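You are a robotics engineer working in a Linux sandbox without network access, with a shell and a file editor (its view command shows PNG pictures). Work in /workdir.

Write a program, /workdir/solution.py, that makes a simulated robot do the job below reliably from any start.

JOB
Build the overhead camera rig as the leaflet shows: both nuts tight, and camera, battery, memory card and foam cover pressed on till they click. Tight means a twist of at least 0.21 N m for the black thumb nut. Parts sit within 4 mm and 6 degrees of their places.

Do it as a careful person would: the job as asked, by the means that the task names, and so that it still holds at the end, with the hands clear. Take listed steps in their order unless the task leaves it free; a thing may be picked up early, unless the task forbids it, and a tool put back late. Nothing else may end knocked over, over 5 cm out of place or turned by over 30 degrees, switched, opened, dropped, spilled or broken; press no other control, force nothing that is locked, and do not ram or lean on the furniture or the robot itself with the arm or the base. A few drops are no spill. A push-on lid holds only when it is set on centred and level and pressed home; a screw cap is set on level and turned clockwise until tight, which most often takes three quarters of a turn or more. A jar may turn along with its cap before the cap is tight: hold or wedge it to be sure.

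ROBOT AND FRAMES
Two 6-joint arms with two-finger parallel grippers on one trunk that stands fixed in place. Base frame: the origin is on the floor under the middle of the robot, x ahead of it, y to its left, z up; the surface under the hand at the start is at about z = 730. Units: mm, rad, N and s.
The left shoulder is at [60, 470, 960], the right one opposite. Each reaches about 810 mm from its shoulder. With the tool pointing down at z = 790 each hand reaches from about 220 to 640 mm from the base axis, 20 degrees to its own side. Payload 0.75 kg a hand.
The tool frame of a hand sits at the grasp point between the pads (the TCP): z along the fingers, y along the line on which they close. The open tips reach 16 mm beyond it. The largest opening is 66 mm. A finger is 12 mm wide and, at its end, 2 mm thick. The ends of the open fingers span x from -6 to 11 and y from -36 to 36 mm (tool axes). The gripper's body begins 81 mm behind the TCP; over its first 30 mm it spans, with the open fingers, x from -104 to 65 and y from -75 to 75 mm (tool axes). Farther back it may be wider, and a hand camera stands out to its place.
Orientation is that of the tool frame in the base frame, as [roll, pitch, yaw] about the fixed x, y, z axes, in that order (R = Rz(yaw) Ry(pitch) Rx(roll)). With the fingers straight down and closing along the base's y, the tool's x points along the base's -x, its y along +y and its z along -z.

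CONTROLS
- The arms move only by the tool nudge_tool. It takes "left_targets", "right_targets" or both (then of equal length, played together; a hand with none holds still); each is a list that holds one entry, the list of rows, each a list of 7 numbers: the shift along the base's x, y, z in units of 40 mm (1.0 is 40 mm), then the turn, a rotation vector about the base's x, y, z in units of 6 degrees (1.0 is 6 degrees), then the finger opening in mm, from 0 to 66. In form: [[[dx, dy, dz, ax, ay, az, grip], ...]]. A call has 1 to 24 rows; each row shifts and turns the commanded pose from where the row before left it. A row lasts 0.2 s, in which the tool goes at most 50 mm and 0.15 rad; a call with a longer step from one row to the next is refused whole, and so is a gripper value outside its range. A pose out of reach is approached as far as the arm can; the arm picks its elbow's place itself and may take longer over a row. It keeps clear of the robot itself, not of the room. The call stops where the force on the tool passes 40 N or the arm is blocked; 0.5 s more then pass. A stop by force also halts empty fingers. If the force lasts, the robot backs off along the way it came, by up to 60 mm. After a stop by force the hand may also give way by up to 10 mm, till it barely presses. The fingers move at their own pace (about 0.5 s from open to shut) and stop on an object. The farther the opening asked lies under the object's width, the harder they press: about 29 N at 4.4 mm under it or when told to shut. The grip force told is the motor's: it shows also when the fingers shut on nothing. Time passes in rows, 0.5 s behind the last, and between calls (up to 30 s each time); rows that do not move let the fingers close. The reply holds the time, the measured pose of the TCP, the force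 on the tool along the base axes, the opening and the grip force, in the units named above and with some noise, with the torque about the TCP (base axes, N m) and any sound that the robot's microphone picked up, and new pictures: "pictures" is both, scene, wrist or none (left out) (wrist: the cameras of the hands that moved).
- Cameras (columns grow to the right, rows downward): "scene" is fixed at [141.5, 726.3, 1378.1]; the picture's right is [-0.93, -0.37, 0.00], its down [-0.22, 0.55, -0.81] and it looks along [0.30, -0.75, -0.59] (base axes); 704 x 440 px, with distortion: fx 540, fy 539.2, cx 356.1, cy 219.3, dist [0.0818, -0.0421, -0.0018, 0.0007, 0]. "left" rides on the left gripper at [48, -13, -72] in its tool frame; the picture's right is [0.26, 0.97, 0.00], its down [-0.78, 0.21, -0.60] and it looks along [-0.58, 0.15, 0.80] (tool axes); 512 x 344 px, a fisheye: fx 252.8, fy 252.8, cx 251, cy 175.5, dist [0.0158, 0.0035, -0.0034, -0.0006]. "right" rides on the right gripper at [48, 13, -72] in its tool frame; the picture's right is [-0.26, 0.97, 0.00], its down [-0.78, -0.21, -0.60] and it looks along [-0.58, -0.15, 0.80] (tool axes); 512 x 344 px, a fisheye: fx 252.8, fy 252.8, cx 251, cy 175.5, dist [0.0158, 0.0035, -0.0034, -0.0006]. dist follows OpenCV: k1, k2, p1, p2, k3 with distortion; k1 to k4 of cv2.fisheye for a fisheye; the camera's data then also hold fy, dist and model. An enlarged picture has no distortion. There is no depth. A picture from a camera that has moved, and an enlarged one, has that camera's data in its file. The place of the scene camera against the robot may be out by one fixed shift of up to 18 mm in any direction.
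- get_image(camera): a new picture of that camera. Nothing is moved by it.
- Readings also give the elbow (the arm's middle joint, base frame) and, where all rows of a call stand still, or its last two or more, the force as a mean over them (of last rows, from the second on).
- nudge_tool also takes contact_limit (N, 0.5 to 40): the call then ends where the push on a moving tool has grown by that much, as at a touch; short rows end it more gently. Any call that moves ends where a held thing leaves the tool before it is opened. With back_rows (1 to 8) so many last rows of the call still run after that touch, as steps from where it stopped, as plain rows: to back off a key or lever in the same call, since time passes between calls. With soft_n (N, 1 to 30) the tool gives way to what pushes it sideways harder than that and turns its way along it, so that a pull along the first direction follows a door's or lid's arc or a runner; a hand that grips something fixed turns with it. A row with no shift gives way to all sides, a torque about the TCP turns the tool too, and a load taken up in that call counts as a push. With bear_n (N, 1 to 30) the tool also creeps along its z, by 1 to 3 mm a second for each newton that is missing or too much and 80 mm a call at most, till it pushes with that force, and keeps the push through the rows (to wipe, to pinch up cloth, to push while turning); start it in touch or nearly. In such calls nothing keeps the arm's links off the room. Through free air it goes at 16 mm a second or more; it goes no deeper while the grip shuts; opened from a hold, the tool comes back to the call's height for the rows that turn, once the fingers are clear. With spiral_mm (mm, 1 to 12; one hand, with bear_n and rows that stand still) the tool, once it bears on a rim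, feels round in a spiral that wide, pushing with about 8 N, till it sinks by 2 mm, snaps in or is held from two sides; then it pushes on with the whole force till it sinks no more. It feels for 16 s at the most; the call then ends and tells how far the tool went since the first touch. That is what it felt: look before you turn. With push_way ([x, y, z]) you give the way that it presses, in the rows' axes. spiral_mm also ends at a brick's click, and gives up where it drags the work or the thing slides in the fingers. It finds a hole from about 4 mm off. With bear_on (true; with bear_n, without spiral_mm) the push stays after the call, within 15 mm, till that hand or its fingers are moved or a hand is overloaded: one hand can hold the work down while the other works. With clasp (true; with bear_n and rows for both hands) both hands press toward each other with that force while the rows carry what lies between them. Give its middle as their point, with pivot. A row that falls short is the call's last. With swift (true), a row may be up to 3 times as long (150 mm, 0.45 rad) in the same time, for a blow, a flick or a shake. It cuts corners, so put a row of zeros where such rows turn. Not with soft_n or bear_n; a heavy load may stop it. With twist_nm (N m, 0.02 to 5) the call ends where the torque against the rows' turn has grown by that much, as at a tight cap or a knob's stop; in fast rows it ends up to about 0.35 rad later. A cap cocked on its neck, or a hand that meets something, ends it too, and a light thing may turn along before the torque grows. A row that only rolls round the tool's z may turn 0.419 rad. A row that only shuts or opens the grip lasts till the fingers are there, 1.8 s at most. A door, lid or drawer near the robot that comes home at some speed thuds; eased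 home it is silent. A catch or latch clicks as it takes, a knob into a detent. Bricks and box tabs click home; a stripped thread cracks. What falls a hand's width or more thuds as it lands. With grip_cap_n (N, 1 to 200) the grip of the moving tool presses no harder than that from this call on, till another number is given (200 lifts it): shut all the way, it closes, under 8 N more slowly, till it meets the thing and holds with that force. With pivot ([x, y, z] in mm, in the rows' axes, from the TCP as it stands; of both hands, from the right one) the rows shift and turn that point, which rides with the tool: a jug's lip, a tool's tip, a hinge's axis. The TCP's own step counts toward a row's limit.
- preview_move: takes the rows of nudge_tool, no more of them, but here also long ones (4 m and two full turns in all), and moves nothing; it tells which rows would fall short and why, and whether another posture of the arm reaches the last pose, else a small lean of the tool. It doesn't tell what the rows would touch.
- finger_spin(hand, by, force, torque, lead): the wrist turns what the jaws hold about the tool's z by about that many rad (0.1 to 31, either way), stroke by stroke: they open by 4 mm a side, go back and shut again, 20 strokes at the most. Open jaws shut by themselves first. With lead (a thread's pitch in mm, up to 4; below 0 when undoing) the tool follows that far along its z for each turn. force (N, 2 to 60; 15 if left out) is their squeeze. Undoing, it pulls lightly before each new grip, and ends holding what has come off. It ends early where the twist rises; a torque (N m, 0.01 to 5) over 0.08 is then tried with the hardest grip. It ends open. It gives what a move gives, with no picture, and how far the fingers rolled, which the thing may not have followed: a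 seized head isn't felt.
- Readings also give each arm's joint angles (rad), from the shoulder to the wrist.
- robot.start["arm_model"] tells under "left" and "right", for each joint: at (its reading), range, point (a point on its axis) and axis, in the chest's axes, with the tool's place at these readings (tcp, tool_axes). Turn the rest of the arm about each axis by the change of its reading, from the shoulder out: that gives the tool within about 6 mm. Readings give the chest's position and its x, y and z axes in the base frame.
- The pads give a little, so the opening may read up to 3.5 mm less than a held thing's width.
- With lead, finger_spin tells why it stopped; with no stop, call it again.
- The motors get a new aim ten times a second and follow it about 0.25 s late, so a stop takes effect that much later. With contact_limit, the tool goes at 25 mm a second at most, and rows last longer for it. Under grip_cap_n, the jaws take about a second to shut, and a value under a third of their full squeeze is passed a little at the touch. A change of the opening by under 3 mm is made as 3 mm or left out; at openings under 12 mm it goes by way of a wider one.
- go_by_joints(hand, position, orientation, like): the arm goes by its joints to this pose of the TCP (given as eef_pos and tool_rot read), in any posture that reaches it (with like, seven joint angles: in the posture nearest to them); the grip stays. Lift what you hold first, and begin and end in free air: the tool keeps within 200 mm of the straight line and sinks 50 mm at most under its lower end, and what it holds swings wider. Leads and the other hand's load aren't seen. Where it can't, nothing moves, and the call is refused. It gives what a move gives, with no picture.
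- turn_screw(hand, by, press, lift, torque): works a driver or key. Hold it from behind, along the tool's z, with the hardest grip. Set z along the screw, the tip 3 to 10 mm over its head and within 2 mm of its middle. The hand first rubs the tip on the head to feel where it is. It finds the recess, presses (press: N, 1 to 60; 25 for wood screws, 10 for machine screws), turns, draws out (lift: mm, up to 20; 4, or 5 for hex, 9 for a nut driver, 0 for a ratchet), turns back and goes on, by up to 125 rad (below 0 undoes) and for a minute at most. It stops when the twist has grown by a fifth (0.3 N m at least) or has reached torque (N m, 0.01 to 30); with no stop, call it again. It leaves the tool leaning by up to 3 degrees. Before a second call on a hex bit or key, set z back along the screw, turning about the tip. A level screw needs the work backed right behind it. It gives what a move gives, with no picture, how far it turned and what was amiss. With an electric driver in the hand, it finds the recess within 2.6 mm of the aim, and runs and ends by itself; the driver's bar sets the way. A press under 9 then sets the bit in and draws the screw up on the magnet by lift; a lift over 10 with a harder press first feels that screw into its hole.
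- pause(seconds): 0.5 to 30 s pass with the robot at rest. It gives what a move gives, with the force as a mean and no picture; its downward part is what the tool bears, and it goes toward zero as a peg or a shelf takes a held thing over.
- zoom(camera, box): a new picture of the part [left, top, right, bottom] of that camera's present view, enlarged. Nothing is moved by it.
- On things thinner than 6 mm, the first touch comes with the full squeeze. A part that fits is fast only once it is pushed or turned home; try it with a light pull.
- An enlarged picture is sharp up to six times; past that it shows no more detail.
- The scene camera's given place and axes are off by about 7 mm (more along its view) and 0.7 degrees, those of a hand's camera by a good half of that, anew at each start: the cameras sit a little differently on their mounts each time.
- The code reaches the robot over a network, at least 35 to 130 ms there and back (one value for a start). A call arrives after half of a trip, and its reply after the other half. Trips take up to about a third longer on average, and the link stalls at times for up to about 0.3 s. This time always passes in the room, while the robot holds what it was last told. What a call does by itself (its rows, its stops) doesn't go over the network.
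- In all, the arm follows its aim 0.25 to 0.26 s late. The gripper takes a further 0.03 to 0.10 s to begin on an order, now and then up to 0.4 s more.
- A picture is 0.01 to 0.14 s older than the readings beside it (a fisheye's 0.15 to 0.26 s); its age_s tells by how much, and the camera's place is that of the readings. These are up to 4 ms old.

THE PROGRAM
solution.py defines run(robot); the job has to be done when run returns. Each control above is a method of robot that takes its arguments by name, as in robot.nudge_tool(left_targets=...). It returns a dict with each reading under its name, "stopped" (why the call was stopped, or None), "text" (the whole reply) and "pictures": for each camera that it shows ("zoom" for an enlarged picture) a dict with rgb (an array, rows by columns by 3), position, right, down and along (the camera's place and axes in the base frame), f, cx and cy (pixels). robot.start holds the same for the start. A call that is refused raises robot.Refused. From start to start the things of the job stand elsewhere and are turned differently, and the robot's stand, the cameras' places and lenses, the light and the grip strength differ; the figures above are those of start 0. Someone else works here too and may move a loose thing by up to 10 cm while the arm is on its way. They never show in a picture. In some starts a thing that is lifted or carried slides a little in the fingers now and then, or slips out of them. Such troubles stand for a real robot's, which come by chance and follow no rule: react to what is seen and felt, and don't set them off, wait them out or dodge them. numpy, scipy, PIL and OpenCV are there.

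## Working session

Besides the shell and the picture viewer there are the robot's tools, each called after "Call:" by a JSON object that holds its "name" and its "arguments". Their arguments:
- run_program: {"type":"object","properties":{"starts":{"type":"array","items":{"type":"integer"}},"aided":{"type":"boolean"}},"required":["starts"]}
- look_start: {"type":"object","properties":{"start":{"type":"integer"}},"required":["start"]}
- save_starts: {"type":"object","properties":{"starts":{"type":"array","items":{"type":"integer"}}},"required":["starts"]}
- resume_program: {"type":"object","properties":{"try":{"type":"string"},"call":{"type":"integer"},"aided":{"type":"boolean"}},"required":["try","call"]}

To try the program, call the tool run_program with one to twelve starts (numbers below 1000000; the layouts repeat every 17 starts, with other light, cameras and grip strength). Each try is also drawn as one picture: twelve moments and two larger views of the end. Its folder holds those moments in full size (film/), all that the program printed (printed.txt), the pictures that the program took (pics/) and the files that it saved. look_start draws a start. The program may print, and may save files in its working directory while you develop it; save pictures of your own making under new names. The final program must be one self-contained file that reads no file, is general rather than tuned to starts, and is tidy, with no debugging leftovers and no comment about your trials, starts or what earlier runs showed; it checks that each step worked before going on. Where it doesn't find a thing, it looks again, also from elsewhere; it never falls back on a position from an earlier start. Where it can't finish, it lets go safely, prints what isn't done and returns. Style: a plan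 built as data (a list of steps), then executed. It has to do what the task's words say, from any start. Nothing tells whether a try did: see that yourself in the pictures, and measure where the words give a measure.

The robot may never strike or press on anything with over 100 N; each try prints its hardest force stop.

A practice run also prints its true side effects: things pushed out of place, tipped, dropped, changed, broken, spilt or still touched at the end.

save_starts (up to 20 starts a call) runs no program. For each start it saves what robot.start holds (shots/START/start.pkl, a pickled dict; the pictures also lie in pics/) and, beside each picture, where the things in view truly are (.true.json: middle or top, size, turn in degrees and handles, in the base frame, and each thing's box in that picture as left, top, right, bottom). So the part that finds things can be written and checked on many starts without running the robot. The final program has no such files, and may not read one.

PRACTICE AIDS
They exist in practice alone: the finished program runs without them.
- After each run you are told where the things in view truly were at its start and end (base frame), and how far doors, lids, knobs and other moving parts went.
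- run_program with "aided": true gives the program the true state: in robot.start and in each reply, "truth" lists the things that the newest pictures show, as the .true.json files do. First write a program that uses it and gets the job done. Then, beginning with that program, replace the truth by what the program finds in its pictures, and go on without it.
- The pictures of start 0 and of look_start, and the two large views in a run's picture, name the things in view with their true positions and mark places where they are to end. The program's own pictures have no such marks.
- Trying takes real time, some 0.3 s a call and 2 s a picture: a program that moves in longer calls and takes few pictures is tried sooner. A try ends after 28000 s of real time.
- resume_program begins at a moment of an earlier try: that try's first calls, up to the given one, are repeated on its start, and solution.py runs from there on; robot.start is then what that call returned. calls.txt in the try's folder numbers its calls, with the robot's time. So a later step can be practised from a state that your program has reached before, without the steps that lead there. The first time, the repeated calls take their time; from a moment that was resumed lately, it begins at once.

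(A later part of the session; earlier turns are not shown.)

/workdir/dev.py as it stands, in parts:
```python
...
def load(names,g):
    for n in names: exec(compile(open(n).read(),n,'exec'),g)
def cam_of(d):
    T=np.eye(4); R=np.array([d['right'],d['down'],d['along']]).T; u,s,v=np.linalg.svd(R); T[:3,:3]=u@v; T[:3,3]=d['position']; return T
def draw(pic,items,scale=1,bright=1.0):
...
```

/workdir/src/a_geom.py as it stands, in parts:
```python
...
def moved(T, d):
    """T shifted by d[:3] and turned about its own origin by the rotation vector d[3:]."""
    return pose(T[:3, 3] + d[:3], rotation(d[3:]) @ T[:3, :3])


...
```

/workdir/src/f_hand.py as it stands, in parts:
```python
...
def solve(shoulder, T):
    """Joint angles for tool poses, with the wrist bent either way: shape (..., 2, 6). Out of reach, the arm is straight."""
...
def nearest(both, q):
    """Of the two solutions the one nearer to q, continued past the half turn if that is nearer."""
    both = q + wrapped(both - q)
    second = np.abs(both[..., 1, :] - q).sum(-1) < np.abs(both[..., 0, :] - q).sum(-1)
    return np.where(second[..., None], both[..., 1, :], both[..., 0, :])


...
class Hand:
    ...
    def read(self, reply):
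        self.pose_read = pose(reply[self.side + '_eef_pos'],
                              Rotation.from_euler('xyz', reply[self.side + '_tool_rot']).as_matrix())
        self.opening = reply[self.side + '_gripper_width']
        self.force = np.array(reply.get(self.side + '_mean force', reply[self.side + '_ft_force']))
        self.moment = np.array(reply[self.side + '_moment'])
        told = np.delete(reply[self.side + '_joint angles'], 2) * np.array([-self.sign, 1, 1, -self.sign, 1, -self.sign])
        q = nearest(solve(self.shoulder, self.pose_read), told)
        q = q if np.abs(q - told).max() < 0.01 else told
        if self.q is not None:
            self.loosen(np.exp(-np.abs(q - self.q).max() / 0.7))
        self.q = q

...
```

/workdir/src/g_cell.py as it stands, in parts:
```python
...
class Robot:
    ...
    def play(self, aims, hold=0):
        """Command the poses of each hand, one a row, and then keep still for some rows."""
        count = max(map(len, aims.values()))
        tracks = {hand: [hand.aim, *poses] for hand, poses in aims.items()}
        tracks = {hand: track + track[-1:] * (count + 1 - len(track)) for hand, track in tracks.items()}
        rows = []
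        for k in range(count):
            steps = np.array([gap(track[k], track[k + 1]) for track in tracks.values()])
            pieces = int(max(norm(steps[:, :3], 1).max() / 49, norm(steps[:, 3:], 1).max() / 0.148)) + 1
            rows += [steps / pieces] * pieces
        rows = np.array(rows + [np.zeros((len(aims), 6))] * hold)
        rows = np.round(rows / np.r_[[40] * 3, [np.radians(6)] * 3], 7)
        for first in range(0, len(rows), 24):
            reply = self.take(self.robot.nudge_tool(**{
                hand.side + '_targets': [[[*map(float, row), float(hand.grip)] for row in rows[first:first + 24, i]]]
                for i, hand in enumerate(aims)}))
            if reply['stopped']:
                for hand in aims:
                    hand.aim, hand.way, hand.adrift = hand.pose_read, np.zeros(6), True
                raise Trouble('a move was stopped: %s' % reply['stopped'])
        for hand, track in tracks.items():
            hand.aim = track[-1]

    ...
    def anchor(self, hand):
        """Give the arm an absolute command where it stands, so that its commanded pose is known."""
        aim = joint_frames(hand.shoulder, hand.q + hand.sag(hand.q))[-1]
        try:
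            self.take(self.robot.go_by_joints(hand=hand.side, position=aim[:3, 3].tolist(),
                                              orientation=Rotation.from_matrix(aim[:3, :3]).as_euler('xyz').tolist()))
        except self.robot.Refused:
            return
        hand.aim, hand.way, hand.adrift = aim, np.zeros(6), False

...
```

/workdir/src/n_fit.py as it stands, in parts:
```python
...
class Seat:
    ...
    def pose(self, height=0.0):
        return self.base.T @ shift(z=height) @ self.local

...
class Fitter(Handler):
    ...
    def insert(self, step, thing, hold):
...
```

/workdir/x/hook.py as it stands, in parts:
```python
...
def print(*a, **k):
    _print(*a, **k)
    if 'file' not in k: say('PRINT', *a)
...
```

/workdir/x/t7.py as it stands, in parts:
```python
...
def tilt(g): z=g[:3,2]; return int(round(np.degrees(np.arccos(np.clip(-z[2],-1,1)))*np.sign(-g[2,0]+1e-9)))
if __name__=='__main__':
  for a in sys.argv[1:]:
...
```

```bash
cd /workdir && cat runs/017_start4/log.txt | cut -c1-200; ls runs/017_start4 runs/017_start4/state
```

```text
   0.0 #0 STEP 0 survey cpu 0
   5.6 #9   scan left missing ['camera', 'light panel', 'light panel', 'lens', 'sleeve', 'sleeve', 'foam cover', 'nut', 'nut']
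   5.6 #9   scan right missing ['camera', 'light panel', 'light panel', 'lens', 'sleeve', 'sleeve', 'foam cover', 'nut', 'nut']
   5.6 #9   scan left missing ['camera', 'light panel', 'light panel', 'lens', 'sleeve', 'sleeve', 'foam cover', 'nut', 'nut']
   5.6 #9   scan right missing ['camera', 'light panel', 'light panel', 'lens', 'sleeve', 'sleeve', 'foam cover', 'nut', 'nut']
   5.6 #9   scan left missing ['camera', 'light panel', 'light panel', 'lens', 'sleeve', 'sleeve', 'foam cover', 'nut', 'nut']
   5.6 #9   scan right missing ['camera', 'light panel', 'light panel', 'lens', 'sleeve', 'sleeve', 'foam cover', 'nut', 'nut']
  10.2 #13   scan left missing ['camera', 'light panel', 'light panel', 'lens', 'sleeve', 'foam cover', 'nut', 'nut']
  15.8 #19   scan right missing ['light panel', 'light panel', 'sleeve', 'foam cover', 'nut', 'nut']
  20.2 #22   scan left missing ['light panel', 'light panel', 'sleeve', 'foam cover', 'nut', 'nut']
  23.4 #26   scan right missing ['light panel', 'light panel', 'sleeve', 'foam cover', 'nut', 'nut']
  26.2 #30   scan left missing ['light panel', 'light panel', 'foam cover', 'nut', 'nut']
  30.7 #33   scan left missing ['light panel', 'light panel', 'foam cover', 'nut', 'nut']
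  34.2 #37   scan right missing ['light panel', 'light panel', 'foam cover', 'nut', 'nut']
  36.8 #40   scan right missing ['light panel', 'light panel', 'foam cover', 'nut', 'nut']
  41.6 #45   scan left missing ['light panel', 'foam cover', 'nut', 'nut']
  45.7 #47   scan left missing ['light panel', 'foam cover', 'nut', 'nut']
  50.5 #50   scan left missing ['light panel', 'foam cover', 'nut', 'nut']
  52.9 #54   scan right missing ['light panel', 'foam cover', 'nut', 'nut']
  58.1 #57   scan right missing ['light panel', 'foam cover', 'nut', 'nut']
  61.1 #61   scan left missing ['light panel', 'nut']
  64.0 #63   scan left missing ['light panel', 'nut']
  69.7 #65   scan right missing ['light panel', 'nut']
  72.1 #67   scan right missing ['light panel', 'nut']
  72.1 #67   scan right missing ['light panel', 'nut']
  72.1 #67   scan right missing ['light panel', 'nut']
  75.5 #69   scan left missing ['light panel', 'nut']
  80.8 #72   scan left missing ['light panel', 'nut']
  84.2 #75   scan right missing ['light panel', 'nut']
  89.1 #78   scan right missing ['light panel', 'nut']
  93.8 #82   scan left missing ['light panel', 'nut']
  98.8 #84   scan left missing ['light panel', 'nut']
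 104.8 #86   scan right missing ['light panel', 'nut']
 108.3 #88   scan right missing ['light panel', 'nut']
 108.3 #88   scan right missing ['light panel', 'nut']
 108.3 #88   scan right missing ['light panel', 'nut']
 113.2 #91   scan left missing ['nut']
 116.9 #93   scan left missing ['nut']
 119.4 #95   scan left missing ['nut']
 123.2 #98   scan right missing ['nut']
 125.4 #101   scan right missing ['nut']
 128.0 #103   scan left missing ['nut']
 132.7 #105   scan left missing ['nut']
 135.6 #108   scan right missing ['nut']
 139.8 #110   scan right missing ['nut']
 139.8 #110   scan right missing ['nut']
 139.8 #110   scan right missing ['nut']
 142.9 #112   scan left missing ['nut']
 145.6 #114   scan left missing ['nut']
 149.7 #117   scan right missing ['nut']
 152.4 #120   scan right missing ['nut']
 156.7 #123   scan left missing []
 156.7 #123 STEP 1 foot cpu 33
 160.8 #125     look l foot 0.84 (1.2,0.2)
 161.9 #126     glide l err [-1.4  0.7  0.3 -0.1 -0.3 -0.3] F [-2.6  1.9  0.5]
 161.9 #127     look l foot 0.86 (0.4,0.1)
 163.6 #128     glide l err [ 1.6 -2.2  1.1  0.   0.1 -0.4] F [-3.   2.6  1.3]
 164.6 #129     glide l err [-2.6  1.6 -3.4  0.   0.4  0.1] F [ 3.5 -4.  -2.7]
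 165.5 #130     glide l err [ 1.   0.6  1.8  0.  -0.3  0.2] F [-3.5  2.2  1.3]
 165.5 #130 PRINT trouble: the fingers do not get round the foot
 166.9 #131     glide l err [-1.   0.4 -2.3  0.3  0.2  0.1] F [ 3.  -3.7 -0.7]
 168.2 #133     look l foot 0.84 (0.3,0.1)
 169.2 #134     glide l err [-0.1 -0.   1.8 -0.   0.2  0. ] F [-3.7  2.9  0.8]
 169.2 #135     look l foot 0.85 (0.9,0.1)
 170.9 #136     glide l err [ 0.6 -0.9 -0.2 -0.1  0.2  0.1] F [-2.8  2.8  0.9]
 177.7 #139     look r foot 0.83 (1.1,0.2)
 178.8 #140     glide r err [ 1.7 -0.7  0.8  0.   0.2  0.1] F [-4.3 -2.9  0. ]
 178.8 #141     look r foot 0.77 (0.6,0.1)
 180.5 #142     glide r err [ 0.3 -0.1 -0.2 -0.   0.1  0.2] F [-3.5 -2.7  0.4]
 182.1 #143     shut 36.0 (w 36) force 26.3
 183.6 #144     shut 36.0 (w 36) force 31.6
 186.2 #145     glide l err [ 0.3  0.7 -2.  -0.1  0.1 -0.2] F [ 9.9 -6.4 -6. ] r err [ 1.   0.6 -2.2  0.2 -0.3 -0.2] F [11.9  6.9 -4. ]
 189.0 #147     glide l err [-0.7  0.2 -0.6  0.4  0.1 -0.1] F [ 2.3 -3.5 -1.2]
 191.7 #149     glide r err [-0.4 -0.4 -0.2 -0.2  0.1  0.3] F [ 3.3  1.2 -1.3]
 191.7 #150     look l foot 0.85 (0.4,0.1)
 191.7 #151     look r foot 0.80 (0.6,0.1)
 191.7 #151 STEP 2 left post cpu 33
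 191.7 #151   pick post at [644.7 307.8 749.5]: left tilt 75 at [  0.   0. 120.] w20 cost 0.2
 195.6 #153     look l post 0.82 (2.8,0.3)
 196.5 #154     glide l err [-0.8 -0.6  1.  -0.1  0.  -0.1] F [-2.3  1.5  1.2]
 196.5 #155     look l post 0.84 (0.3,0.0)
 198.0 #156     glide l err [-0.2  0.5  0.8 -0.1  0.  -0.1] F [-2.9  1.1  1.1]
 199.6 #157     shut 19.1 (w 20) force 31.9
 201.3 #158     glide l err [-1.8  1.4 -5.2 -0.3  0.3  0.1] F [ 2.6 -0.9 -3.8]
 201.3 #159     look l post 0.83 (1.0,2.8)
 201.3 #159   insert left tilt 75 at [ -0.3  -0.8 120.7] w20 cost 0.2
 204.5 #161     look l post 0.86 (0.9,0.5)
 208.8 #163     look l post 0.86 (0.3,0.1)
 208.8 #164     look r post 0.62 (1.5,0.5); foot 0.89 (1.4,0.2)
 208.8 #164    watch h 7.3 error [3.54 0.41]
 210.1 #165     glide l err [ 1.7  1.6  1.1 -0.4  0.2 -0. ] F [-1.2  1.6 -0.7]
 210.1 #166     look l post 0.85 (0.1,0.1)
 210.1 #167     look r post 0.62 (0.4,0.3); foot 0.90 (0.1,0.0)
 210.1 #167    watch h 7.4 error [1.41 0.47]
 211.2 #168     glide l err [-1.1 -0.4  1.9  0.  -0.  -0.2] F [-1.5  2.8 -0.3]
 211.2 #169     look l post 0.84 (0.1,0.0)
 211.2 #170     look r post 0.64 (0.4,0.2); foot 0.89 (0.1,0.0)
 211.2 #170    watch h 6.4 error [1.45 0.22]
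 212.4 #171     glide l err [ 0.6  0.5  0.7  0.4 -0.  -0.3] F [-1.7  1.9  0.2]
 212.4 #172     look l post 0.83 (0.0,0.0)
 212.4 #173     look r post 0.65 (0.3,0.1); foot 0.89 (0.1,0.0)
 212.4 #173    watch h 3.3 error [1.28 0.51]
 213.6 #174     glide l err [-0.6 -0.9  0.5 -0.3 -0.1  0.2] F [ 0.1  0.4 -2.4]
 213.6 #175     look l post 0.85 (0.0,0.0)
 213.6 #176     look r post 0.65 (0.1,0.1); foot 0.90 (0.1,0.0)
 213.6 #176    watch h 5.9 error [1.8  0.43]
 214.8 #177     glide l err [ 0.5  0.3  1.7  0.1  0.1 -0.2] F [ 0.8 -0.9 -0.3]
 214.8 #178     look l post 0.83 (0.0,0.0)
 214.8 #179     look r post 0.67 (0.1,0.1); foot 0.90 (0.1,0.0)
 214.8 #179    watch h 4.2 error [0.8  0.25]
 216.4 #180     glide l err [-0.2  1.8 -0.7 -0.1 -0.2 -0. ] F [ 2.9 -2.4 -3.1]
 216.4 #181     look l post 0.84 (0.1,0.0)
 216.4 #182     look r post 0.67 (0.2,0.1); foot 0.89 (0.0,0.0)
 216.4 #182    watch h 4.8 error [1.34 0.19]
 217.6 #183     glide l err [ 0.4  0.4  1.7  0.  -0.3 -0.3] F [-1.9  1.7 -0.2]
 217.6 #184     look l post 0.85 (0.0,0.0)
 217.6 #185     look r post 0.66 (0.1,0.0); foot 0.89 (0.0,0.0)
 217.6 #185    watch h 4.7 error [0.85 0.26]
 218.7 #186     lead z 918.7 err [-0.5 -1.3  0.8  0.1  0.1 -0.3] F [-2.4  1.5 -0.7] M [ 0.04  0.02 -0.08]
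 219.7 #187     lead z 914.7 err [ 0.3 -2.1  2.1  0.5  0.1 -0.1] F [-2.7  3.3  0.3] M [ 0.06  0.09 -0.01]
 220.7 #188     lead z 910.7 err [ 1.1 -3.1  5.7  0.6 -0.3 -0.3] F [-1.9  3.8  3.1] M [0.14 0.12 0.03]
 221.7 #189     glide l err [ 0.9  0.5 -8.3 -0.2  0.4  0.4] F [ 3.3 -3.2 -4.8]
 221.7 #190     look l post 0.84 (1.6,0.8)
 221.7 #191     look l post 0.85 (0.0,0.1)
 221.7 #192     look r post 0.65 (0.3,0.3); foot 0.90 (0.4,0.1)
 221.7 #192    watch h 2.9 error [1.41 1.07]
 223.0 #193     glide l err [-0.5 -0.5  1.  -0.3 -0.2 -0.4] F [ 2.3 -3.  -3.3]
 223.0 #194     look l post 0.85 (0.0,0.0)
 223.0 #195     look r post 0.65 (0.4,0.1); foot 0.91 (0.1,0.0)
 223.0 #195    watch h 7.5 error [1.32 0.56]
 224.2 #196     glide l err [-2.  -0.3  3.   0.  -0.1 -0.1] F [-1.2  1.  -0.5]
 224.2 #197     look l post 0.84 (0.0,0.0)
 224.2 #198     look r post 0.64 (0.2,0.0); foot 0.90 (0.0,0.0)
 224.2 #198    watch h 7.6 error [1.83 0.15]
 225.4 #199     glide l err [ 0.6  0.9 -0.  -0.   0.3  0.1] F [-2.8  1.  -1.5]
 225.4 #200     look l post 0.84 (0.0,0.0)
 225.4 #201     look r post 0.66 (0.4,0.0); foot 0.90 (0.0,0.0)
 225.4 #201    watch h 2.9 error [0.33 0.35]
 226.6 #202     lead z 917.0 err [-1.2 -0.6  2.2 -0.1 -0.  -0.3] F [ 0.5 -0.8 -0.1] M [-0.01  0.05 -0.05]
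 227.7 #203     lead z 913.0 err [-1.4 -0.6  4.   0.  -0.3 -0.3] F [-0.3  0.3  0.9] M [0.02 0.1  0.  ]
 228.7 #204     lead z 909.0 err [-1.8 -0.3  2.9  0.  -0.3 -0.2] F [-1.8  0.4  2.1] M [-0.02  0.12  0.04]
 229.6 #205     lead z 905.0 err [-1.6 -0.4  3.9 -0.  -0.3 -0.1] F [-0.4  0.4  1.4] M [0.03 0.09 0.05]
 231.0 #206     lead z 883.0 err [-0.4 -0.1  3.  -0.1 -0.5 -0.1] F [-1.5  3.1  1.3] M [-0.01  0.15  0.02]
 232.2 #207     lead z 871.1 err [ 0.1 -0.6  3.6  0.1 -0.7 -0.1] F [-1.   2.6  3.1] M [0.09 0.17 0.  ]
 234.9 #209     glide l err [ 0.3 -0.4 -1.9 -0.1  0.1 -0. ] F [ 1.6 -2.1 -1.8]
 234.9 #210     look l left post 0.85 (2.9,0.3); foot 0.89 (2.9,0.2)
 234.9 #211     look r left post 0.77 (1.1,0.5); foot 0.83 (0.4,0.1)
 234.9 #211   placed: off [-0.   0.   5.1  0.1  0.1 -0.4]
 234.9 #211 STEP 3 right post cpu 35
 234.9 #211   pick post at [644.6 227.5 748.6]: left tilt 38 at [  0.   0. 170.] w20 cost 0.7
 241.1 #213     look l post 0.74 (2.6,0.2)
 242.0 #214     glide l err [ 0.4  2.3  0.9 -0.2 -0.1 -0.1] F [-1.8  1.3  0.2]
 242.0 #215     look l post 0.70 (1.4,0.2)
 243.5 #216     glide l err [-2.3 -2.5 -0.2 -0.   0.2 -0.4] F [-3.8  2.3  0.4]
 244.4 #217     glide l err [ 1.  -0.4  0.1  0.1  0.  -0.1] F [-4.3  2.   0.2]
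 246.0 #218     shut 19.1 (w 20) force 32.2
 247.8 #219     glide l err [-1.2  1.3 -6.6  0.2  0.7 -0.3] F [ 0.1  0.4 -3.5]
 247.8 #220     look l post 0.77 (2.1,0.4)
 247.8 #220   hand_over post at [640.5 229.6 784. ]: left tilt 37 at [  1.   -0.2 168.1] w20 cost 0.1 -> right tilt 90 at [  0.   0. 120.] w20 cost 1.2
 253.6 #222     look l post 0.77 (0.2,0.2)
 263.1 #225     look r post 0.73 (2.4,0.5)
 264.2 #226     glide r err [ 0.6  0.7  2.5  0.1 -0.1  0.1] F [-1.  -1.7  0. ]
 264.2 #227     look r post 0.72 (1.7,0.6)
 265.7 #228     glide r err [-0.2  0.8  1.4 -0.1  0.1 -0.1] F [-0.9 -2.1  2.2]
 266.7 #229     glide r err [-1.  -0.3 -2.   0.3  0.3 -0.1] F [-0.2 -0.1  0.5]
 267.7 #230     glide r err [ 0.7  0.2 -0.1 -0.5 -0.2  0.1] F [ 0.2  0.5 -1.8]
 269.3 #231     shut 19.1 (w 20) force 31.5
 272.1 #233     glide l err [ 0.1 -1.4  4.3  0.1 -0.1  0.2] F [ 0.  -0.2 -1.6]
 272.1 #234     look r post 0.82 (1.3,3.0)
 272.1 #234   insert right tilt 91 at [  0.5  -0.8 120.5] w20 cost 0.1
 275.4 #236     look r post 0.86 (0.8,0.5)
 278.1 #238     look r post 0.87 (0.1,0.1)
 278.1 #239     look l post 0.63 (5.3,0.3); foot 0.84 (0.9,0.1)
 278.1 #239    watch h 5.8 error [3.99 0.64]
 279.3 #240     glide r err [ 0.8 -0.5 -0.1  0.   0.1 -0.4] F [ 1.4  2.  -3.9]
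 279.3 #241     look r post 0.87 (0.1,0.1)
 279.3 #242     look l post 0.63 (0.3,0.3); foot 0.82 (0.2,0.0)
 279.3 #242    watch h 6.2 error [0.77 0.09]
 280.5 #243     glide r err [ 2.5 -0.6  2.7  0.2 -0.2 -0.2] F [-1.4 -0.3  1.1]
 280.5 #244     look r post 0.87 (0.4,0.3)
 280.5 #245     look l post 0.68 (0.1,0.2); foot 0.85 (0.2,0.0)
 280.5 #245    watch h 6.8 error [2.06 0.51]
 281.8 #246     glide r err [ 1.1  0.4  1.5 -0.1 -0.   0.2] F [-2.8 -0.9  0. ]
 281.8 #247     look r post 0.87 (0.1,0.0)
 281.8 #248     look l post 0.63 (0.2,0.1); foot 0.82 (0.1,0.0)
 281.8 #248    watch h 4.3 error [0.18 0.41]
 283.0 #249     lead z 919.1 err [ 0.6  0.3 -0.   0.2  0.1 -0.2] F [-1.1 -1.8  0.6] M [-0.01  0.04  0.04]
 283.9 #250     lead z 915.1 err [ 0.5  0.8  2.2 -0.  -0.1 -0.1] F [-1.9 -3.5  1.3] M [-0.15  0.13 -0.03]
 284.9 #251     lead z 911.1 err [ 1.2  1.6  6.  -0.2 -0.5 -0.1] F [-1.7 -2.1  3.7] M [-0.1   0.15 -0.03]
 285.9 #252     glide r err [ 1.6 -1.9 -5.9  0.3  0.6 -0.3] F [ 2.2  1.9 -3.3]
 285.9 #253     look r post 0.86 (1.5,0.7)
 285.9 #254     look r post 0.88 (0.1,0.0)
 285.9 #255     look l post 0.75 (0.8,0.5); foot 0.86 (0.7,0.1)
 285.9 #255    watch h 5.8 error [3.26 1.08]
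 287.2 #256     glide r err [ 0.6  0.4  2.2 -0.   0.2  0.1] F [-0.3 -2.7  0.3]
 287.2 #257     look r post 0.87 (0.0,0.1)
 287.2 #258     look l post 0.79 (0.2,0.4); foot 0.83 (0.2,0.0)
 287.2 #258    watch h 8.5 error [0.6  0.54]
 288.4 #259     glide r err [ 0.5 -0.3 -0.5 -0.4 -0.  -0. ] F [-1.4 -1.5  1.2]
 288.4 #260     look r post 0.87 (0.0,0.0)
 288.4 #261     look l post 0.81 (0.2,0.3); foot 0.85 (0.1,0.0)
 288.4 #261    watch h 3.8 error [1.24 0.54]
 289.6 #262     glide r err [ 0.8 -0.2  0.4  0.2  0.1 -0.3] F [-1.9 -1.8  0.3]
 289.6 #263     look r post 0.86 (0.0,0.0)
 289.6 #264     look l post 0.85 (0.1,0.3); foot 0.86 (0.1,0.0)
 289.6 #264    watch h 3.2 error [0.26 0.14]
 290.8 #265     lead z 917.9 err [0.7 0.6 1.1 0.2 0.1 0. ] F [-1.1 -2.7 -0.4] M [-0.04  0.11  0.01]
 291.8 #266     lead z 913.9 err [ 1.1 -0.1  2.9 -0.2 -0.2 -0. ] F [-1.  -2.7  1.7] M [-0.14  0.15 -0.01]
 292.8 #267     lead z 909.9 err [ 1.7  0.3  6.3 -0.3 -0.6 -0.1] F [-1.  -2.8  4.3] M [-0.11  0.15 -0.02]
 293.7 #268     glide r err [-0.6 -0.8 -7.7  0.2  0.5  0.3] F [ 1.9  2.  -3.8]
 293.7 #269     look r post 0.84 (1.4,0.6)
 293.7 #270     look r post 0.85 (0.1,0.0)
 293.7 #271     look l post 0.86 (0.8,0.5); foot 0.85 (0.1,0.0)
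 293.7 #271    watch h 3.5 error [0.86 0.82]
 295.0 #272     glide r err [ 2.   0.9  2.6  0.1 -0.1 -0.2] F [ 0.5  0.3 -3. ]
 295.0 #273     look r post 0.84 (0.0,0.0)
 295.0 #274     look l post 0.88 (0.2,0.1); foot 0.85 (0.1,0.0)
 295.0 #274    watch h 8.8 error [1.48 0.13]
 296.2 #275     glide r err [ 0.2 -0.9  1.  -0.  -0.1 -0.6] F [ 0.5 -0.3  0.5]
 296.2 #276     look r post 0.84 (0.0,0.0)
 296.2 #277     look l post 0.88 (0.4,0.1); foot 0.86 (0.1,0.0)
 296.2 #277    watch h 5.3 error [0.98 0.35]
 297.4 #278     glide r err [ 0.4  0.3  0.8 -0.1  0.1 -0. ] F [-1.8 -2.  -0.8]
 297.4 #279     look r post 0.84 (0.0,0.0)
 297.4 #280     look l post 0.88 (0.1,0.1); foot 0.85 (0.1,0.0)
 297.4 #280    watch h 3.8 error [0.77 0.15]
 298.6 #281     glide r err [ 0.7  0.3 -1.4  0.   0.1  0. ] F [ 0.8  0.6 -3.7]
 298.6 #282     look r post 0.84 (0.0,0.0)
 298.6 #283     look l post 0.88 (0.0,0.0); foot 0.86 (0.0,0.0)
 298.6 #283    watch h 4.2 error [0.66 0.21]
 299.8 #284     glide r err [ 0.9 -0.9  0.  -0.2 -0.1 -0.1] F [-1.8 -2.6 -0.5]
 299.8 #285     look r post 0.83 (0.0,0.0)
 299.8 #286     look l post 0.87 (0.0,0.0); foot 0.85 (0.1,0.0)
 299.8 #286    watch h 2.9 error [1.21 0.22]
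 301.0 #287     glide r err [ 0.8 -0.5 -0.5  0.1  0.2 -0.4] F [-0.1  0.  -3.9]
 301.0 #288     look r post 0.83 (0.0,0.0)
 301.0 #289     look l post 0.88 (0.0,0.0); foot 0.86 (0.0,0.0)
 301.0 #289    watch h 5.0 error [0.71 0.41]
 302.2 #290     glide r err [ 0.9  0.8 -0.4  0.1 -0.   0.5] F [ 0.3  0.2 -0.1]
 302.2 #291     look r post 0.84 (0.0,0.0)
 302.2 #292     look l post 0.87 (0.1,0.0); foot 0.86 (0.0,0.0)
 302.2 #292    watch h 2.5 error [1.32 0.63]
 303.5 #293     lead z 917.0 err [ 1.9 -0.6  1.9  0.1 -0.  -0. ] F [-1.6 -2.1  0.1] M [-0.02  0.06  0.07]
 304.4 #294     lead z 913.0 err [ 2.4 -0.5  4.  -0.1 -0.2 -0.1] F [-2.2 -1.5  2.1] M [-0.09  0.15  0.01]
 305.4 #295     lead z 909.0 err [ 3.  -0.2  4.3 -0.3 -0.2 -0.3] F [-2.  -1.4 -0.1] M [-0.09  0.02  0.04]
 306.4 #296     lead z 905.0 err [ 2.7 -0.8  4.1 -0.  -0.  -0.5] F [-1.4 -2.3  0.6] M [-0.06  0.06  0.01]
 307.8 #297     lead z 883.0 err [ 3.6 -0.2  5.8 -0.4 -0.3 -0.6] F [-1.9 -2.2  3.6] M [-0.12  0.17 -0.05]
 309.1 #298     glide r err [-0.2 -0.5 -3.4  0.3  0.1 -0.1] F [ 2.7  2.7 -3.8]
 309.1 #299     look r post 0.86 (1.9,0.5)
 309.1 #300     look r post 0.87 (0.3,0.3)
 309.1 #301     look l post 0.89 (1.6,0.5); foot 0.85 (0.2,0.0)
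 309.1 #301    watch h 7.5 error [1.9  0.52]
 310.4 #302     glide r err [1.4 0.5 1.  0.2 0.2 0.1] F [-1.8 -1.6  0.2]
 310.4 #303     look r post 0.87 (0.1,0.1)
 310.4 #304     look l post 0.89 (0.3,0.1); foot 0.86 (0.1,0.0)
 310.4 #304    watch h 7.4 error [1.1  0.31]
 311.6 #305     glide r err [ 1.5  0.4  2.1  0.1  0.  -0. ] F [-0.9 -1.8  0.5]
 311.6 #306     look r post 0.86 (0.1,0.0)
 311.6 #307     look l post 0.91 (0.2,0.1); foot 0.86 (0.0,0.0)
 311.6 #307    watch h 6.4 error [0.84 0.09]
 312.9 #308     glide r err [-0.2 -0.7 -0.7 -0.2 -0.2 -0.1] F [0.3 0.1 0.6]
 312.9 #309     look r post 0.86 (0.1,0.0)
 312.9 #310     look l post 0.88 (0.2,0.0); foot 0.85 (0.0,0.0)
 312.9 #310    watch h 2.2 error [1.27 0.3 ]
 314.2 #311     glide r err [ 1.5 -0.7  0.8 -0.2  0.3 -0. ] F [-0.3 -0.5 -4. ]
 314.2 #312     look r post 0.86 (0.0,0.0)
 314.2 #313     look l post 0.89 (0.1,0.0); foot 0.86 (0.0,0.0)
 314.2 #313    watch h 6.1 error [0.95 0.31]
 315.4 #314     glide r err [ 2.3 -0.5  0.5  0.4 -0.  -0.3] F [-1.  -1.7  1. ]
 315.4 #315     look r post 0.86 (0.0,0.0)
 315.4 #316     look l post 0.89 (0.1,0.0); foot 0.86 (0.0,0.0)
 315.4 #316    watch h 3.4 error [1.49 0.44]
 316.7 #317     glide r err [ 0.8 -1.3 -1.1 -0.3  0.2 -0. ] F [ 2.6  1.4 -2.7]
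 316.7 #318     look r post 0.86 (0.0,0.0)
 316.7 #319     look l post 0.87 (0.1,0.0); foot 0.85 (0.0,0.0)
 316.7 #319    watch h 4.2 error [1.77 0.33]
 317.9 #320     glide r err [ 1.1 -0.6  2.8  0.  -0.1  0. ] F [-2.2 -2.  -0.1]
 317.9 #321     look r post 0.86 (0.0,0.0)
 317.9 #322     look l post 0.90 (0.1,0.0); foot 0.84 (0.0,0.0)
 317.9 #322    watch h 5.5 error [0.93 0.18]
 319.1 #323     lead z 920.5 err [ 0.8  0.9  0.6 -0.  -0.2 -0.1] F [-1.8 -2.1  0.8] M [-0.07  0.05  0.05]
 320.1 #324     lead z 916.5 err [ 1.6  1.2  1.8 -0.5 -0.3 -0.3] F [-2.8 -2.9  1.3] M [-0.15  0.09  0.04]
 321.1 #325     lead z 912.5 err [ 1.8  0.7 -0.7 -0.6 -0.1 -0.5] F [-2.6 -3.2  0.8] M [-0.13  0.09  0.05]
 322.0 #326     lead z 908.5 err [ 2.   0.5 -0.1 -0.7 -0.1 -0.5] F [-2.1 -2.   0.3] M [-0.1   0.11 -0.01]
 323.4 #327     lead z 886.5 err [ 1.9  0.4  0.4 -0.7 -0.2 -0.9] F [-2.7 -2.9  0.5] M [-0.09  0.21 -0.05]
 324.6 #328     lead z 872.0 err [ 2.5 -0.2  2.8 -0.4 -0.5 -0.6] F [-1.5 -2.9  2.5] M [-0.11  0.16 -0.03]
 327.4 #330     glide r err [-1.1 -0.3 -2.  -0.4  0.2 -0. ] F [ 1.6  1.7 -2.4]
 327.4 #331     look r right post 0.81 (1.2,0.6); !foot 0.95 (2.7,0.6)
 327.4 #332     look l right post 0.87 (4.7,0.3); foot 0.82 (0.3,0.1)
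 327.4 #332   placed: off [ -0.1  -0.    4.1   0.3  -0.1 178.9]
 327.4 #332 END 4
 327.4 #332   belief board True [518.1 -22.1 736.1] -0.2 0.1
 327.4 #332   belief bridge True [422.9 -22.2 768.8] -0.2 0.0
 327.4 #332   belief foot True [533.4 -21.3 769.6] -0.2 0.1
 327.4 #332   belief camera True [ 545.8 -433.   760.4] -157.4 9.3
 327.4 #332   belief light panel True [523.2 221.1 766.8] 63.3 0.0
 327.4 #332   belief light panel True [548.5 313.1 767.4] 179.8 0.0
 327.4 #332   belief lens True [ 523.  -236.7  773.8] -88.1 0.1
 327.4 #332   belief sleeve True [352.4 190.4 759.8] 44.8 0.2
 327.4 #332   belief sleeve True [335.7 256.6 759.6] 28.4 0.7
 327.4 #332   belief foam cover True [ 366.3 -387.1  760.6] -0.2 0.1
 327.4 #332   belief nut True [ 371.  -293.1  749.8] -0.2 0.0
 327.4 #332   belief nut True [ 443.9 -396.3  750.1] -0.2 0.1
 327.4 #332   belief post rack True [643.5 268.3 756.4] 0.1 0.2
 327.4 #332   belief left post True [534.2 128.4 864.1] -0.8 0.2
 327.4 #332   belief right post True [ 532.9 -171.5  863.3] 179.6 0.1
 327.4 #332   belief diffuser rack True [419.  303.5 753.9] -0.2 0.1
 327.4 #332   belief diffuser True [419.2 329.3 778.1] 89.8 1.0
 327.4 #332   belief diffuser True [418.8 279.2 778. ] 89.8 0.9
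 327.4 #332   belief tray True [ 642.1 -313.3  751.3] -0.3 0.3
 327.4 #332   belief microphone True [ 642.2 -263.2  784.5] -0.3 0.3
 327.4 #332   belief memory card True [ 642.2 -313.4  766.8] -0.5 1.2
 327.4 #332   belief battery True [ 641.7 -363.4  771.3] -0.4 0.2
runs/017_start4:
calls.txt
film
film.png
log.txt
o
pics
printed.txt
rows.pkl
solution.py
state

runs/017_start4/state:
00.pkl
01.pkl
02.pkl
03.pkl
04.pkl
```

View /workdir/start0/pics/000_scene.png

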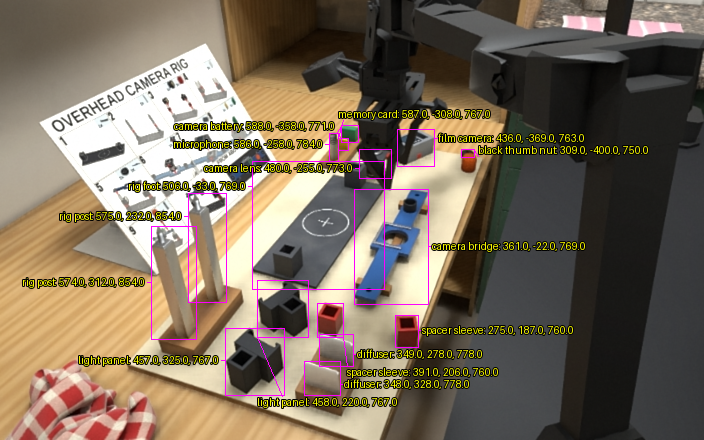

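```bash
cd /workdir && cat dev.py | head -60; cat py; cat > x/lag.py <<'EOF'
import sys, pickle
sys.path.insert(0,'/workdir')
from dev import *
def replay(run):
    rows = pickle.load(open(run+'/rows.pkl','rb'))
    aim = {}; out = {'left': [], 'right': []}
    for r in rows:
        if r[1] == 'view': continue
        call, n, k, rep = r
        for side, sg in (('left',1),('right',-1)):
            sh = np.array([60., 470*sg, 960]); qs = []
            told = np.delete(rep[side + '_joint angles'], 2) * np.array([-sg, 1, 1, -sg, 1, -sg])
            T = pose(rep[side + '_eef_pos'], Rotation.from_euler('xyz', rep[side + '_tool_rot']).as_matrix())
            q = nearest(solve(sh, T), told)
            if n == 'go_by_joints' and k['hand'] == side:
                aim[side] = pose(k['position'], Rotation.from_euler('xyz', k['orientation']).as_matrix())
            elif n == 'nudge_tool' and side+'_targets' in k and side in aim:
                for row in k[side+'_targets'][0]:
                    aim[side] = moved(aim[side], np.array(row[:6])*np.r_[[40]*3,[np.radians(6)]*3]); qs.append(nearest(solve(sh, aim[side]), told))
            else: continue
            out[side].append(dict(call=call, q=q, told=told, c=nearest(solve(sh, aim[side]), q), rows=qs, sh=sh, F=np.array(rep[side+'_ft_force']), T=T, aim=aim[side].copy(), w=rep[side+'_gripper_width']))
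    return out
if __name__ == '__main__':
    out = replay(sys.argv[1]); np.set_printoptions(precision=1, suppress=True, linewidth=200, formatter={'float': lambda v: '%6.1f' % v})
    side = sys.argv[2]; a, b = map(int, sys.argv[3:5])
    L = out[side]
    for p, e in zip(L, L[1:]):
        if a <= e['call'] <= b: print(e['call'], len(e['rows']), 'dq', 1000*(e['q']-p['q']), 'lag', 1000*(e['c']-e['q']))
EOF
./py x/lag.py runs/017_start4 right 236 330
```

```text
"""dev helpers"""
import glob,pickle,json,sys,time
import numpy as np, cv2
np.set_printoptions(precision=2,suppress=True,linewidth=200)
def load(names,g):
    for n in names: exec(compile(open(n).read(),n,'exec'),g)
def cam_of(d):
    T=np.eye(4); R=np.array([d['right'],d['down'],d['along']]).T; u,s,v=np.linalg.svd(R); T[:3,:3]=u@v; T[:3,3]=d['position']; return T
def draw(pic,items,scale=1,bright=1.0):
    im=cv2.resize(np.clip(255*(pic.rgb[...,::-1]/255.)**(1/bright),0,255).astype(np.uint8),None,fx=scale,fy=scale,interpolation=cv2.INTER_CUBIC)
    for n,(sh,T) in enumerate(items):
        k=pic.outline(sh,T,900); P=sh.points[k]@T[:3,:3].T+T[:3,3]
        for u,v in (pic.project(P)+.5)*scale-.5: 
            if 0<=u<im.shape[1]-1 and 0<=v<im.shape[0]-1: im[int(round(v)),int(round(u))]=[(0,255,0),(255,0,255),(0,255,255),(255,255,0)][n%4]
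    return im
def grid(ims,cols,out='v/m1.png',scale=1):
    ims=[cv2.resize(i,None,fx=scale,fy=scale,interpolation=cv2.INTER_AREA) for i in ims]
    h=max(i.shape[0] for i in ims); w=max(i.shape[1] for i in ims)
    M=np.zeros(((len(ims)+cols-1)//cols*h,cols*w,3),np.uint8)
    for k,i in enumerate(ims): M[k//cols*h:k//cols*h+i.shape[0],k%cols*w:k%cols*w+i.shape[1]]=i
    cv2.imwrite(out,M)
def flip(im): return cv2.rotate(im,cv2.ROTATE_180)
def bundle(G,make,P,items,fixed=(),iters=4,spread=(6,2.5),tight=0.6,verbose=True):
    """items: list of [pic,T(camera frame)]; fits poses and params P (dict) of make(**P)."""
    P=dict(P); names=[k for k in P if k not in fixed]
    for it in range(iters):
        S=make(**P); D=[]
        for k in names:
            Q=dict(P); Q[k]+=1e-4; S2=make(**Q)
            D.append((S2.points-S.points)/1e-4 if S2.points.shape==S.points.shape else np.zeros_like(S.points))
        D=np.array(D); H=np.eye(len(names))*1.0; b=np.zeros(len(names)); sc=[]
        for item in items:
            pic,T=item[:2]
            if len(item)==2:
                f=pic.fit(S,T,G['spread_of'](T,spread[0],1)+G['spread_of'](T,0,spread[1],np.zeros(3))); item.append(0)
            else: f=pic.settle(S,T,T,G['spread_of'](T,2,1),4 if it<iters/2 else 0)
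            item[1]=T=f.T; item[2]=f.score; sc.append(f.score)
            if f.score<0.25: continue
            k=pic.outline(S,T,900); px,n,J=pic.linearise(S,T,k)
            near=max(2,6-it); off,cl=pic.edges_near(px,n,near)
            A=np.einsum('nj,mnj->nm',J[:,:3],D[:,k]@T[:3,:3].T)
            w=cl/(1+(off/max(tight,near-2))**2)**2
            Hp=J.T@(w[:,None]*J)+np.diag([.01]*3+[10]*3); B=J.T@(w[:,None]*A); Hi=np.linalg.inv(Hp)
            H+=A.T@(w[:,None]*A)-B.T@Hi@B; b+=A.T@(w*off)-B.T@Hi@(J.T@(w*off))
        d=np.linalg.solve(H,b)
        for k,x in zip(names,d): P[k]=float(P[k]+1.3*x)
    if verbose: print(', '.join(f'{k}={P[k]:.2f}' for k in names),'| scores',np.round(sc,2))
    return P
#!/bin/bash
cd /workdir; PYTHONPATH=$PYTHONPATH:/workdir OPENBLAS_NUM_THREADS=1 exec python3 "$@"Traceback (most recent call last):
  File "/workdir/x/lag.py", line 24, in <module>
    out = replay(sys.argv[1]); np.set_printoptions(precision=1, suppress=True, linewidth=200, formatter={'float': lambda v: '%6.1f' % v})
  File "/workdir/x/lag.py", line 13, in replay
    T = pose(rep[side + '_eef_pos'], Rotation.from_euler('xyz', rep[side + '_tool_rot']).as_matrix())
        ^^^^
NameError: name 'pose' is not defined
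```

```bash
cd /workdir && sed -i 's/^from dev import \*$/from dev import *\nload(sorted(glob.glob("src\/*.py")), globals())/' x/lag.py && ./py x/lag.py runs/017_start4 right 236 330; ./py x/lag.py runs/017_start4 left 124 209
```

```text
240 2 dq [ -12.5   -5.3    2.7  -15.2   11.7    8.5] lag [ -10.3  -38.6    0.7  -17.6    3.4    5.6]
243 2 dq [  -3.2    2.5   -4.5   -5.6   -2.8    3.5] lag [  -7.8   -9.9  -11.4  -14.9   -1.3    5.3]
246 2 dq [   4.5    4.0   -0.1    5.7   -0.1   -4.0] lag [  -0.2   -6.9  -14.4   -1.6   -4.4   -2.1]
249 2 dq [   3.5   12.5   -5.1   10.3   -7.9    6.8] lag [  -1.9   -7.6  -13.6   -6.0   -5.0    1.7]
250 2 dq [   0.4    6.7   -1.0   -5.3   -6.5    1.9] lag [  -2.3   -3.6  -14.3   -8.7   -4.3    7.3]
251 2 dq [  -0.2    6.4   -4.9   -5.1   -6.8   -0.6] lag [  -2.0    1.2  -11.6   -6.4   -3.8   14.8]
252 2 dq [  -5.0  -34.1   12.3   16.5   31.4  -11.2] lag [  -4.1  -36.6    5.6   -5.5   -1.2   -1.2]
256 2 dq [   5.8    1.1   -3.8   -4.5  -13.8   -2.0] lag [   1.6   -0.7  -13.6   -9.9  -13.7    1.5]
259 2 dq [   1.5   13.8   -3.4    3.0  -12.0   -0.4] lag [   2.2   -1.9  -17.5    0.6  -11.5    2.2]
262 2 dq [   3.2    3.7   -8.1   15.9   -0.7    1.2] lag [  -0.0   -2.9  -15.3   -7.4  -10.7    3.4]
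265 2 dq [   0.9    9.5   -3.0   -2.7   -3.1    6.1] lag [  -1.4   -1.4  -13.8  -14.8  -13.8   10.2]
266 2 dq [  -1.5    8.7   -1.3   -5.5   -9.3    0.8] lag [   0.3    1.0  -14.7  -12.0  -10.7   16.4]
267 2 dq [  -0.3    7.0   -4.2   -4.6   -8.1    2.0] lag [   0.7    5.2  -12.8   -9.9   -8.8   21.2]
268 2 dq [   0.6  -34.3   19.0    9.9   28.9   -5.4] lag [   2.5  -33.9   -4.6    3.4   -2.0   -4.9]
272 2 dq [   2.1   -8.4  -19.0   28.8   16.5  -33.9] lag [   1.6  -32.9  -11.8   -1.9   -5.3    2.3]
275 2 dq [   3.1    6.4    5.5    5.5  -12.7    5.7] lag [  -1.3   -5.9    0.8  -15.2   -4.0    9.9]
278 2 dq [  -1.6    1.7    0.5   -9.1    7.0    4.7] lag [  -7.8   -3.5  -15.7  -13.0   -0.5    9.7]
281 2 dq [  -0.6   -0.6   -0.7   -0.1    1.0    1.2] lag [  -7.9  -33.4  -17.0   -5.0    0.3   -2.0]
284 2 dq [  -1.1    3.3    0.8   -0.6   -5.3   -0.7] lag [  -6.8   -6.7  -20.5   -1.9   -3.3   -3.2]
287 2 dq [   2.7   -5.1   -3.7   13.4    4.5   -6.3] lag [  -2.9  -35.8  -18.6  -11.4    5.0   -1.8]
290 2 dq [  -3.2    5.8    4.4  -23.8    0.1   17.7] lag [  -8.1  -10.8   -8.1   -4.0    4.2   -7.5]
293 2 dq [  -0.9    8.6   -5.3    7.1   -5.5   -1.0] lag [   0.4   -7.7  -21.9    4.1   -5.2   -8.0]
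294 2 dq [   0.1    8.0   -4.4   -0.8   -6.0   -0.6] lag [   0.3   -5.0  -19.3   -3.3   -4.6    0.4]
295 2 dq [   0.5   11.7   -6.3    1.9   -4.5   -0.3] lag [  -0.0   -5.7  -15.1   -8.1   -6.0    8.0]
296 2 dq [   0.3    9.6   -0.9    0.7   -4.4   10.2] lag [  -0.2   -4.2  -16.6  -11.6   -7.6    4.9]
297 4 dq [  -0.1   60.1  -18.9  -15.0  -30.3   29.6] lag [  -0.5   -4.7  -11.7  -12.1   -4.1   14.6]
298 4 dq [   3.7 -114.0   39.3   25.7   55.5  -53.3] lag [  -0.5  -38.5    1.1   -6.9    4.9   -1.9]
302 2 dq [  -5.5   -0.7   -3.2  -10.0   14.0   -2.7] lag [  -5.8   -9.3  -12.8   -9.8   -2.7   -4.4]
305 2 dq [   0.7    4.1   -1.6    0.2   -5.5    0.8] lag [   0.1   -6.5  -10.8   -9.9  -11.9   -3.1]
308 2 dq [   1.7    9.6    5.7   -4.5  -13.9    8.5] lag [  -0.6   -9.7   -1.1   -5.6   -3.3   -0.2]
311 2 dq [  -3.2  -13.1   -2.1    6.6   18.5  -13.7] lag [  -4.9  -33.1  -15.9   -4.1   -3.0   -0.1]
314 2 dq [   0.6   12.9   -7.3   -0.5  -10.7   14.3] lag [   2.9   -9.6  -11.3   -4.9   -8.3   -0.1]
317 2 dq [  -0.1   -9.1   10.3   -1.9    5.4  -10.6] lag [   5.1  -36.5   -2.5   -1.2   -3.8   -6.4]
320 2 dq [   0.3    0.4   -2.2   -3.1   -3.6    5.5] lag [   6.3   -4.4  -19.9    2.5  -10.5   -1.2]
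323 2 dq [   3.7   14.3   -7.5    2.6   -8.1    3.5] lag [   4.1   -7.0  -16.2   -1.4   -8.3    1.0]
324 2 dq [   0.0   10.7   -6.4    0.4   -5.9   -5.1] lag [   5.7   -6.7  -13.8   -2.7   -7.7   11.1]
325 2 dq [   0.1   15.9   -3.8    0.8   -6.0    6.4] lag [   5.7  -11.7  -12.1   -6.4   -7.8   12.0]
326 2 dq [  -0.2    9.3   -2.5   -1.1   -4.1    3.9] lag [   4.7  -12.0   -9.1  -12.5   -5.8   16.8]
327 4 dq [   1.8   60.7  -16.6   -8.9  -32.0   34.7] lag [   3.4  -11.1   -7.5  -18.0   -5.8   19.3]
328 3 dq [  -3.8   34.6   -7.2  -19.2  -17.1   31.3] lag [   6.8   -6.1  -11.0   -8.8   -4.6   13.4]
329 3 dq [   3.4    1.4   -2.0   -8.0   -0.6   16.6] lag [   3.4   -7.5   -8.9   -0.8   -4.0   -3.1]
330 4 dq [  81.3  -43.5  124.5   59.6  -76.8   32.8] lag [   1.3  -34.9    3.2    1.0   -4.6    2.2]
124 14 dq [-623.3  672.7 -965.3 1449.4 -356.7 -1413.9] lag [  -0.0  -13.3   -4.8    7.2   -9.4   -4.0]
126 2 dq [  11.1   27.3   -0.6   11.7  -33.7    6.2] lag [   1.1   -5.3  -22.6   -1.5    3.8    9.5]
128 5 dq [  16.4   91.3 -103.7  -22.3    9.6   36.8] lag [   1.8  -12.4   -4.5    4.4   -6.5   -5.8]
129 2 dq [   0.4   -8.4   31.9    8.9  -14.7  -20.0] lag [   1.5  -37.0   -4.4   11.0   -0.5   -8.8]
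130 2 dq [   0.0   -0.2  -14.8    7.9    8.0   -3.6] lag [   1.2   -8.4  -17.7    4.8    3.4   -2.2]
131 4 dq [ -29.9 -114.6  104.4    2.9   28.7  -24.1] lag [  -3.7  -38.1   -3.1    4.9   -0.7   -0.2]
132 3 dq [   2.5   -3.1    3.9   -7.1  -10.1    7.9] lag [   1.5  -34.7  -19.9   -0.9    2.0    6.5]
134 2 dq [  12.0   41.1  -42.8   -7.9   -1.5   18.5] lag [   1.7   -6.3  -16.8    4.6   -4.0    0.2]
136 5 dq [  15.8   84.3  -74.6   -2.8  -14.3   12.5] lag [   2.2  -12.5   -7.8    7.9   -7.9   -3.0]
143 4 dq [   1.8    1.7   -2.7    4.5   -1.2   -3.3] lag [   0.4  -14.2   -5.1    3.4   -6.7    0.3]
145 10 dq [ -48.0  -98.6  199.2   76.0  -65.6 -130.7] lag [  -8.8  -42.3    8.7   13.6    0.1  -14.8]
146 3 dq [  -4.0   -5.8    5.4    3.0    0.5   -7.5] lag [  -4.8  -36.5    3.2   10.6   -0.4   -7.3]
147 4 dq [ -29.7 -113.3   81.8  -11.1   45.0   -2.1] lag [  -3.2  -37.4    4.7    4.9   -0.3   -9.0]
152 15 dq [ 338.2 -117.2  518.2 -1164.9 -1476.6 1485.7] lag [   0.4   -5.9  -11.3   -5.3   -7.9    4.3]
154 1 dq [  14.9   32.0  -53.6    7.1   20.7    6.6] lag [   2.6   -3.5  -13.6    3.1   -3.0    3.2]
156 4 dq [  26.9   64.9 -107.9    9.0   45.7   15.4] lag [   2.5   -5.4  -13.2    4.3   -2.0    1.9]
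157 4 dq [   0.3   -0.0   -1.5    2.7    3.1    2.3] lag [   2.1   -5.4  -11.7    1.6   -5.2   -0.3]
158 6 dq [   1.2  -92.2   16.0  -60.4   67.9   69.9] lag [   1.6  -38.4   -6.9   -9.2    3.3   13.5]
160 12 dq [-486.0  -16.0  -64.5 -591.7 -213.6  379.2] lag [   0.4   -7.9  -23.1    2.8    0.6    7.0]
165 2 dq [  14.4    1.0   -3.3   17.9   15.7  -12.4] lag [   0.7   -6.7  -20.8    6.9   -0.5    5.6]
168 2 dq [  -9.4    4.1    0.8   -4.3  -13.9    2.6] lag [  -2.9   -2.8  -23.7    3.4   -5.6    4.3]
171 2 dq [   3.7    7.9   -1.8    6.1   -1.9   -1.0] lag [   1.4   -2.9  -23.3    7.1   -7.7   -3.0]
174 2 dq [  -6.3   -1.7   -5.9  -16.3   -8.3   -0.1] lag [  -0.9  -32.9  -18.5    9.1   -1.9   -1.2]
177 2 dq [   5.5   -0.8    3.1    5.8    9.0    4.6] lag [   3.5   -3.5   -2.4   19.6   -0.8  -11.0]
180 2 dq [  -0.4   -0.9    7.3    9.4   -9.3  -15.3] lag [  -4.6  -32.4   -9.2    2.4   -1.2    4.3]
183 2 dq [  -0.2    2.0   -3.8    1.8    3.1    2.8] lag [  -6.2   -2.7  -26.0   -5.1   -3.3   13.8]
186 2 dq [  -3.3    7.6   -4.4   -7.1    1.4    3.1] lag [  -4.6   -1.9  -22.9    0.6   -8.1   -1.0]
187 2 dq [  -1.7   10.8   -9.1   -5.2   -5.8    6.0] lag [  -2.9   -3.8  -13.3   18.5   -5.5  -18.7]
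188 2 dq [   0.3    5.1   -2.0   13.0   -3.6   -6.5] lag [  -3.3    0.4  -11.1   13.2   -5.7  -23.8]
189 2 dq [   3.6  -19.9    5.5  -26.8   10.6   10.8] lag [   1.2  -44.2    6.7    6.0    2.6   -0.7]
193 2 dq [  -0.4   -8.9   14.5   37.4   -3.6  -32.7] lag [  -5.1  -42.7    2.3   -0.7   -5.6    6.3]
196 2 dq [  -5.5    0.1   -1.2  -17.2   -8.4   15.0] lag [  -0.4   -9.3  -15.5    1.3   -2.1    6.0]
199 2 dq [   6.7   10.0   -4.5    2.7    6.3   -6.5] lag [   4.0   -9.5  -14.0   12.4    1.0   -3.9]
202 2 dq [  -3.7    5.1    4.9   15.3   -5.8  -17.9] lag [  -0.5   -4.2   -2.0   12.2   -8.8   -4.3]
203 2 dq [  -0.5    6.1    1.9   10.3   -5.9   -9.5] lag [  -0.2   -1.0   -3.9    9.3   -6.8   -6.3]
204 2 dq [  -1.3   11.6    0.3    5.5   -7.6  -13.4] lag [   0.9   -3.2   -4.2   11.0   -3.2   -4.1]
205 2 dq [   0.1    7.2   -0.6    5.4   -2.6   -8.8] lag [   0.7   -1.0   -3.9   12.6   -4.5   -6.3]
206 4 dq [   2.1   57.4   -5.4   45.6  -22.7  -66.6] lag [  -1.3   -6.3  -15.7    4.3   -1.0    2.6]
207 3 dq [  -0.9   30.9   -8.4   15.4  -13.3  -21.6] lag [  -1.0   -7.3  -12.0    6.6    0.3   -4.5]
208 3 dq [  -0.1   -0.3    0.1    2.7    1.7   -0.4] lag [  -0.9   -7.0  -12.1    3.9   -1.5   -4.1]
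209 4 dq [ -72.5  -76.5  125.0  -38.0  -59.9  -31.3] lag [  -1.4  -36.2    4.5   -1.9   -5.5   -0.2]
```

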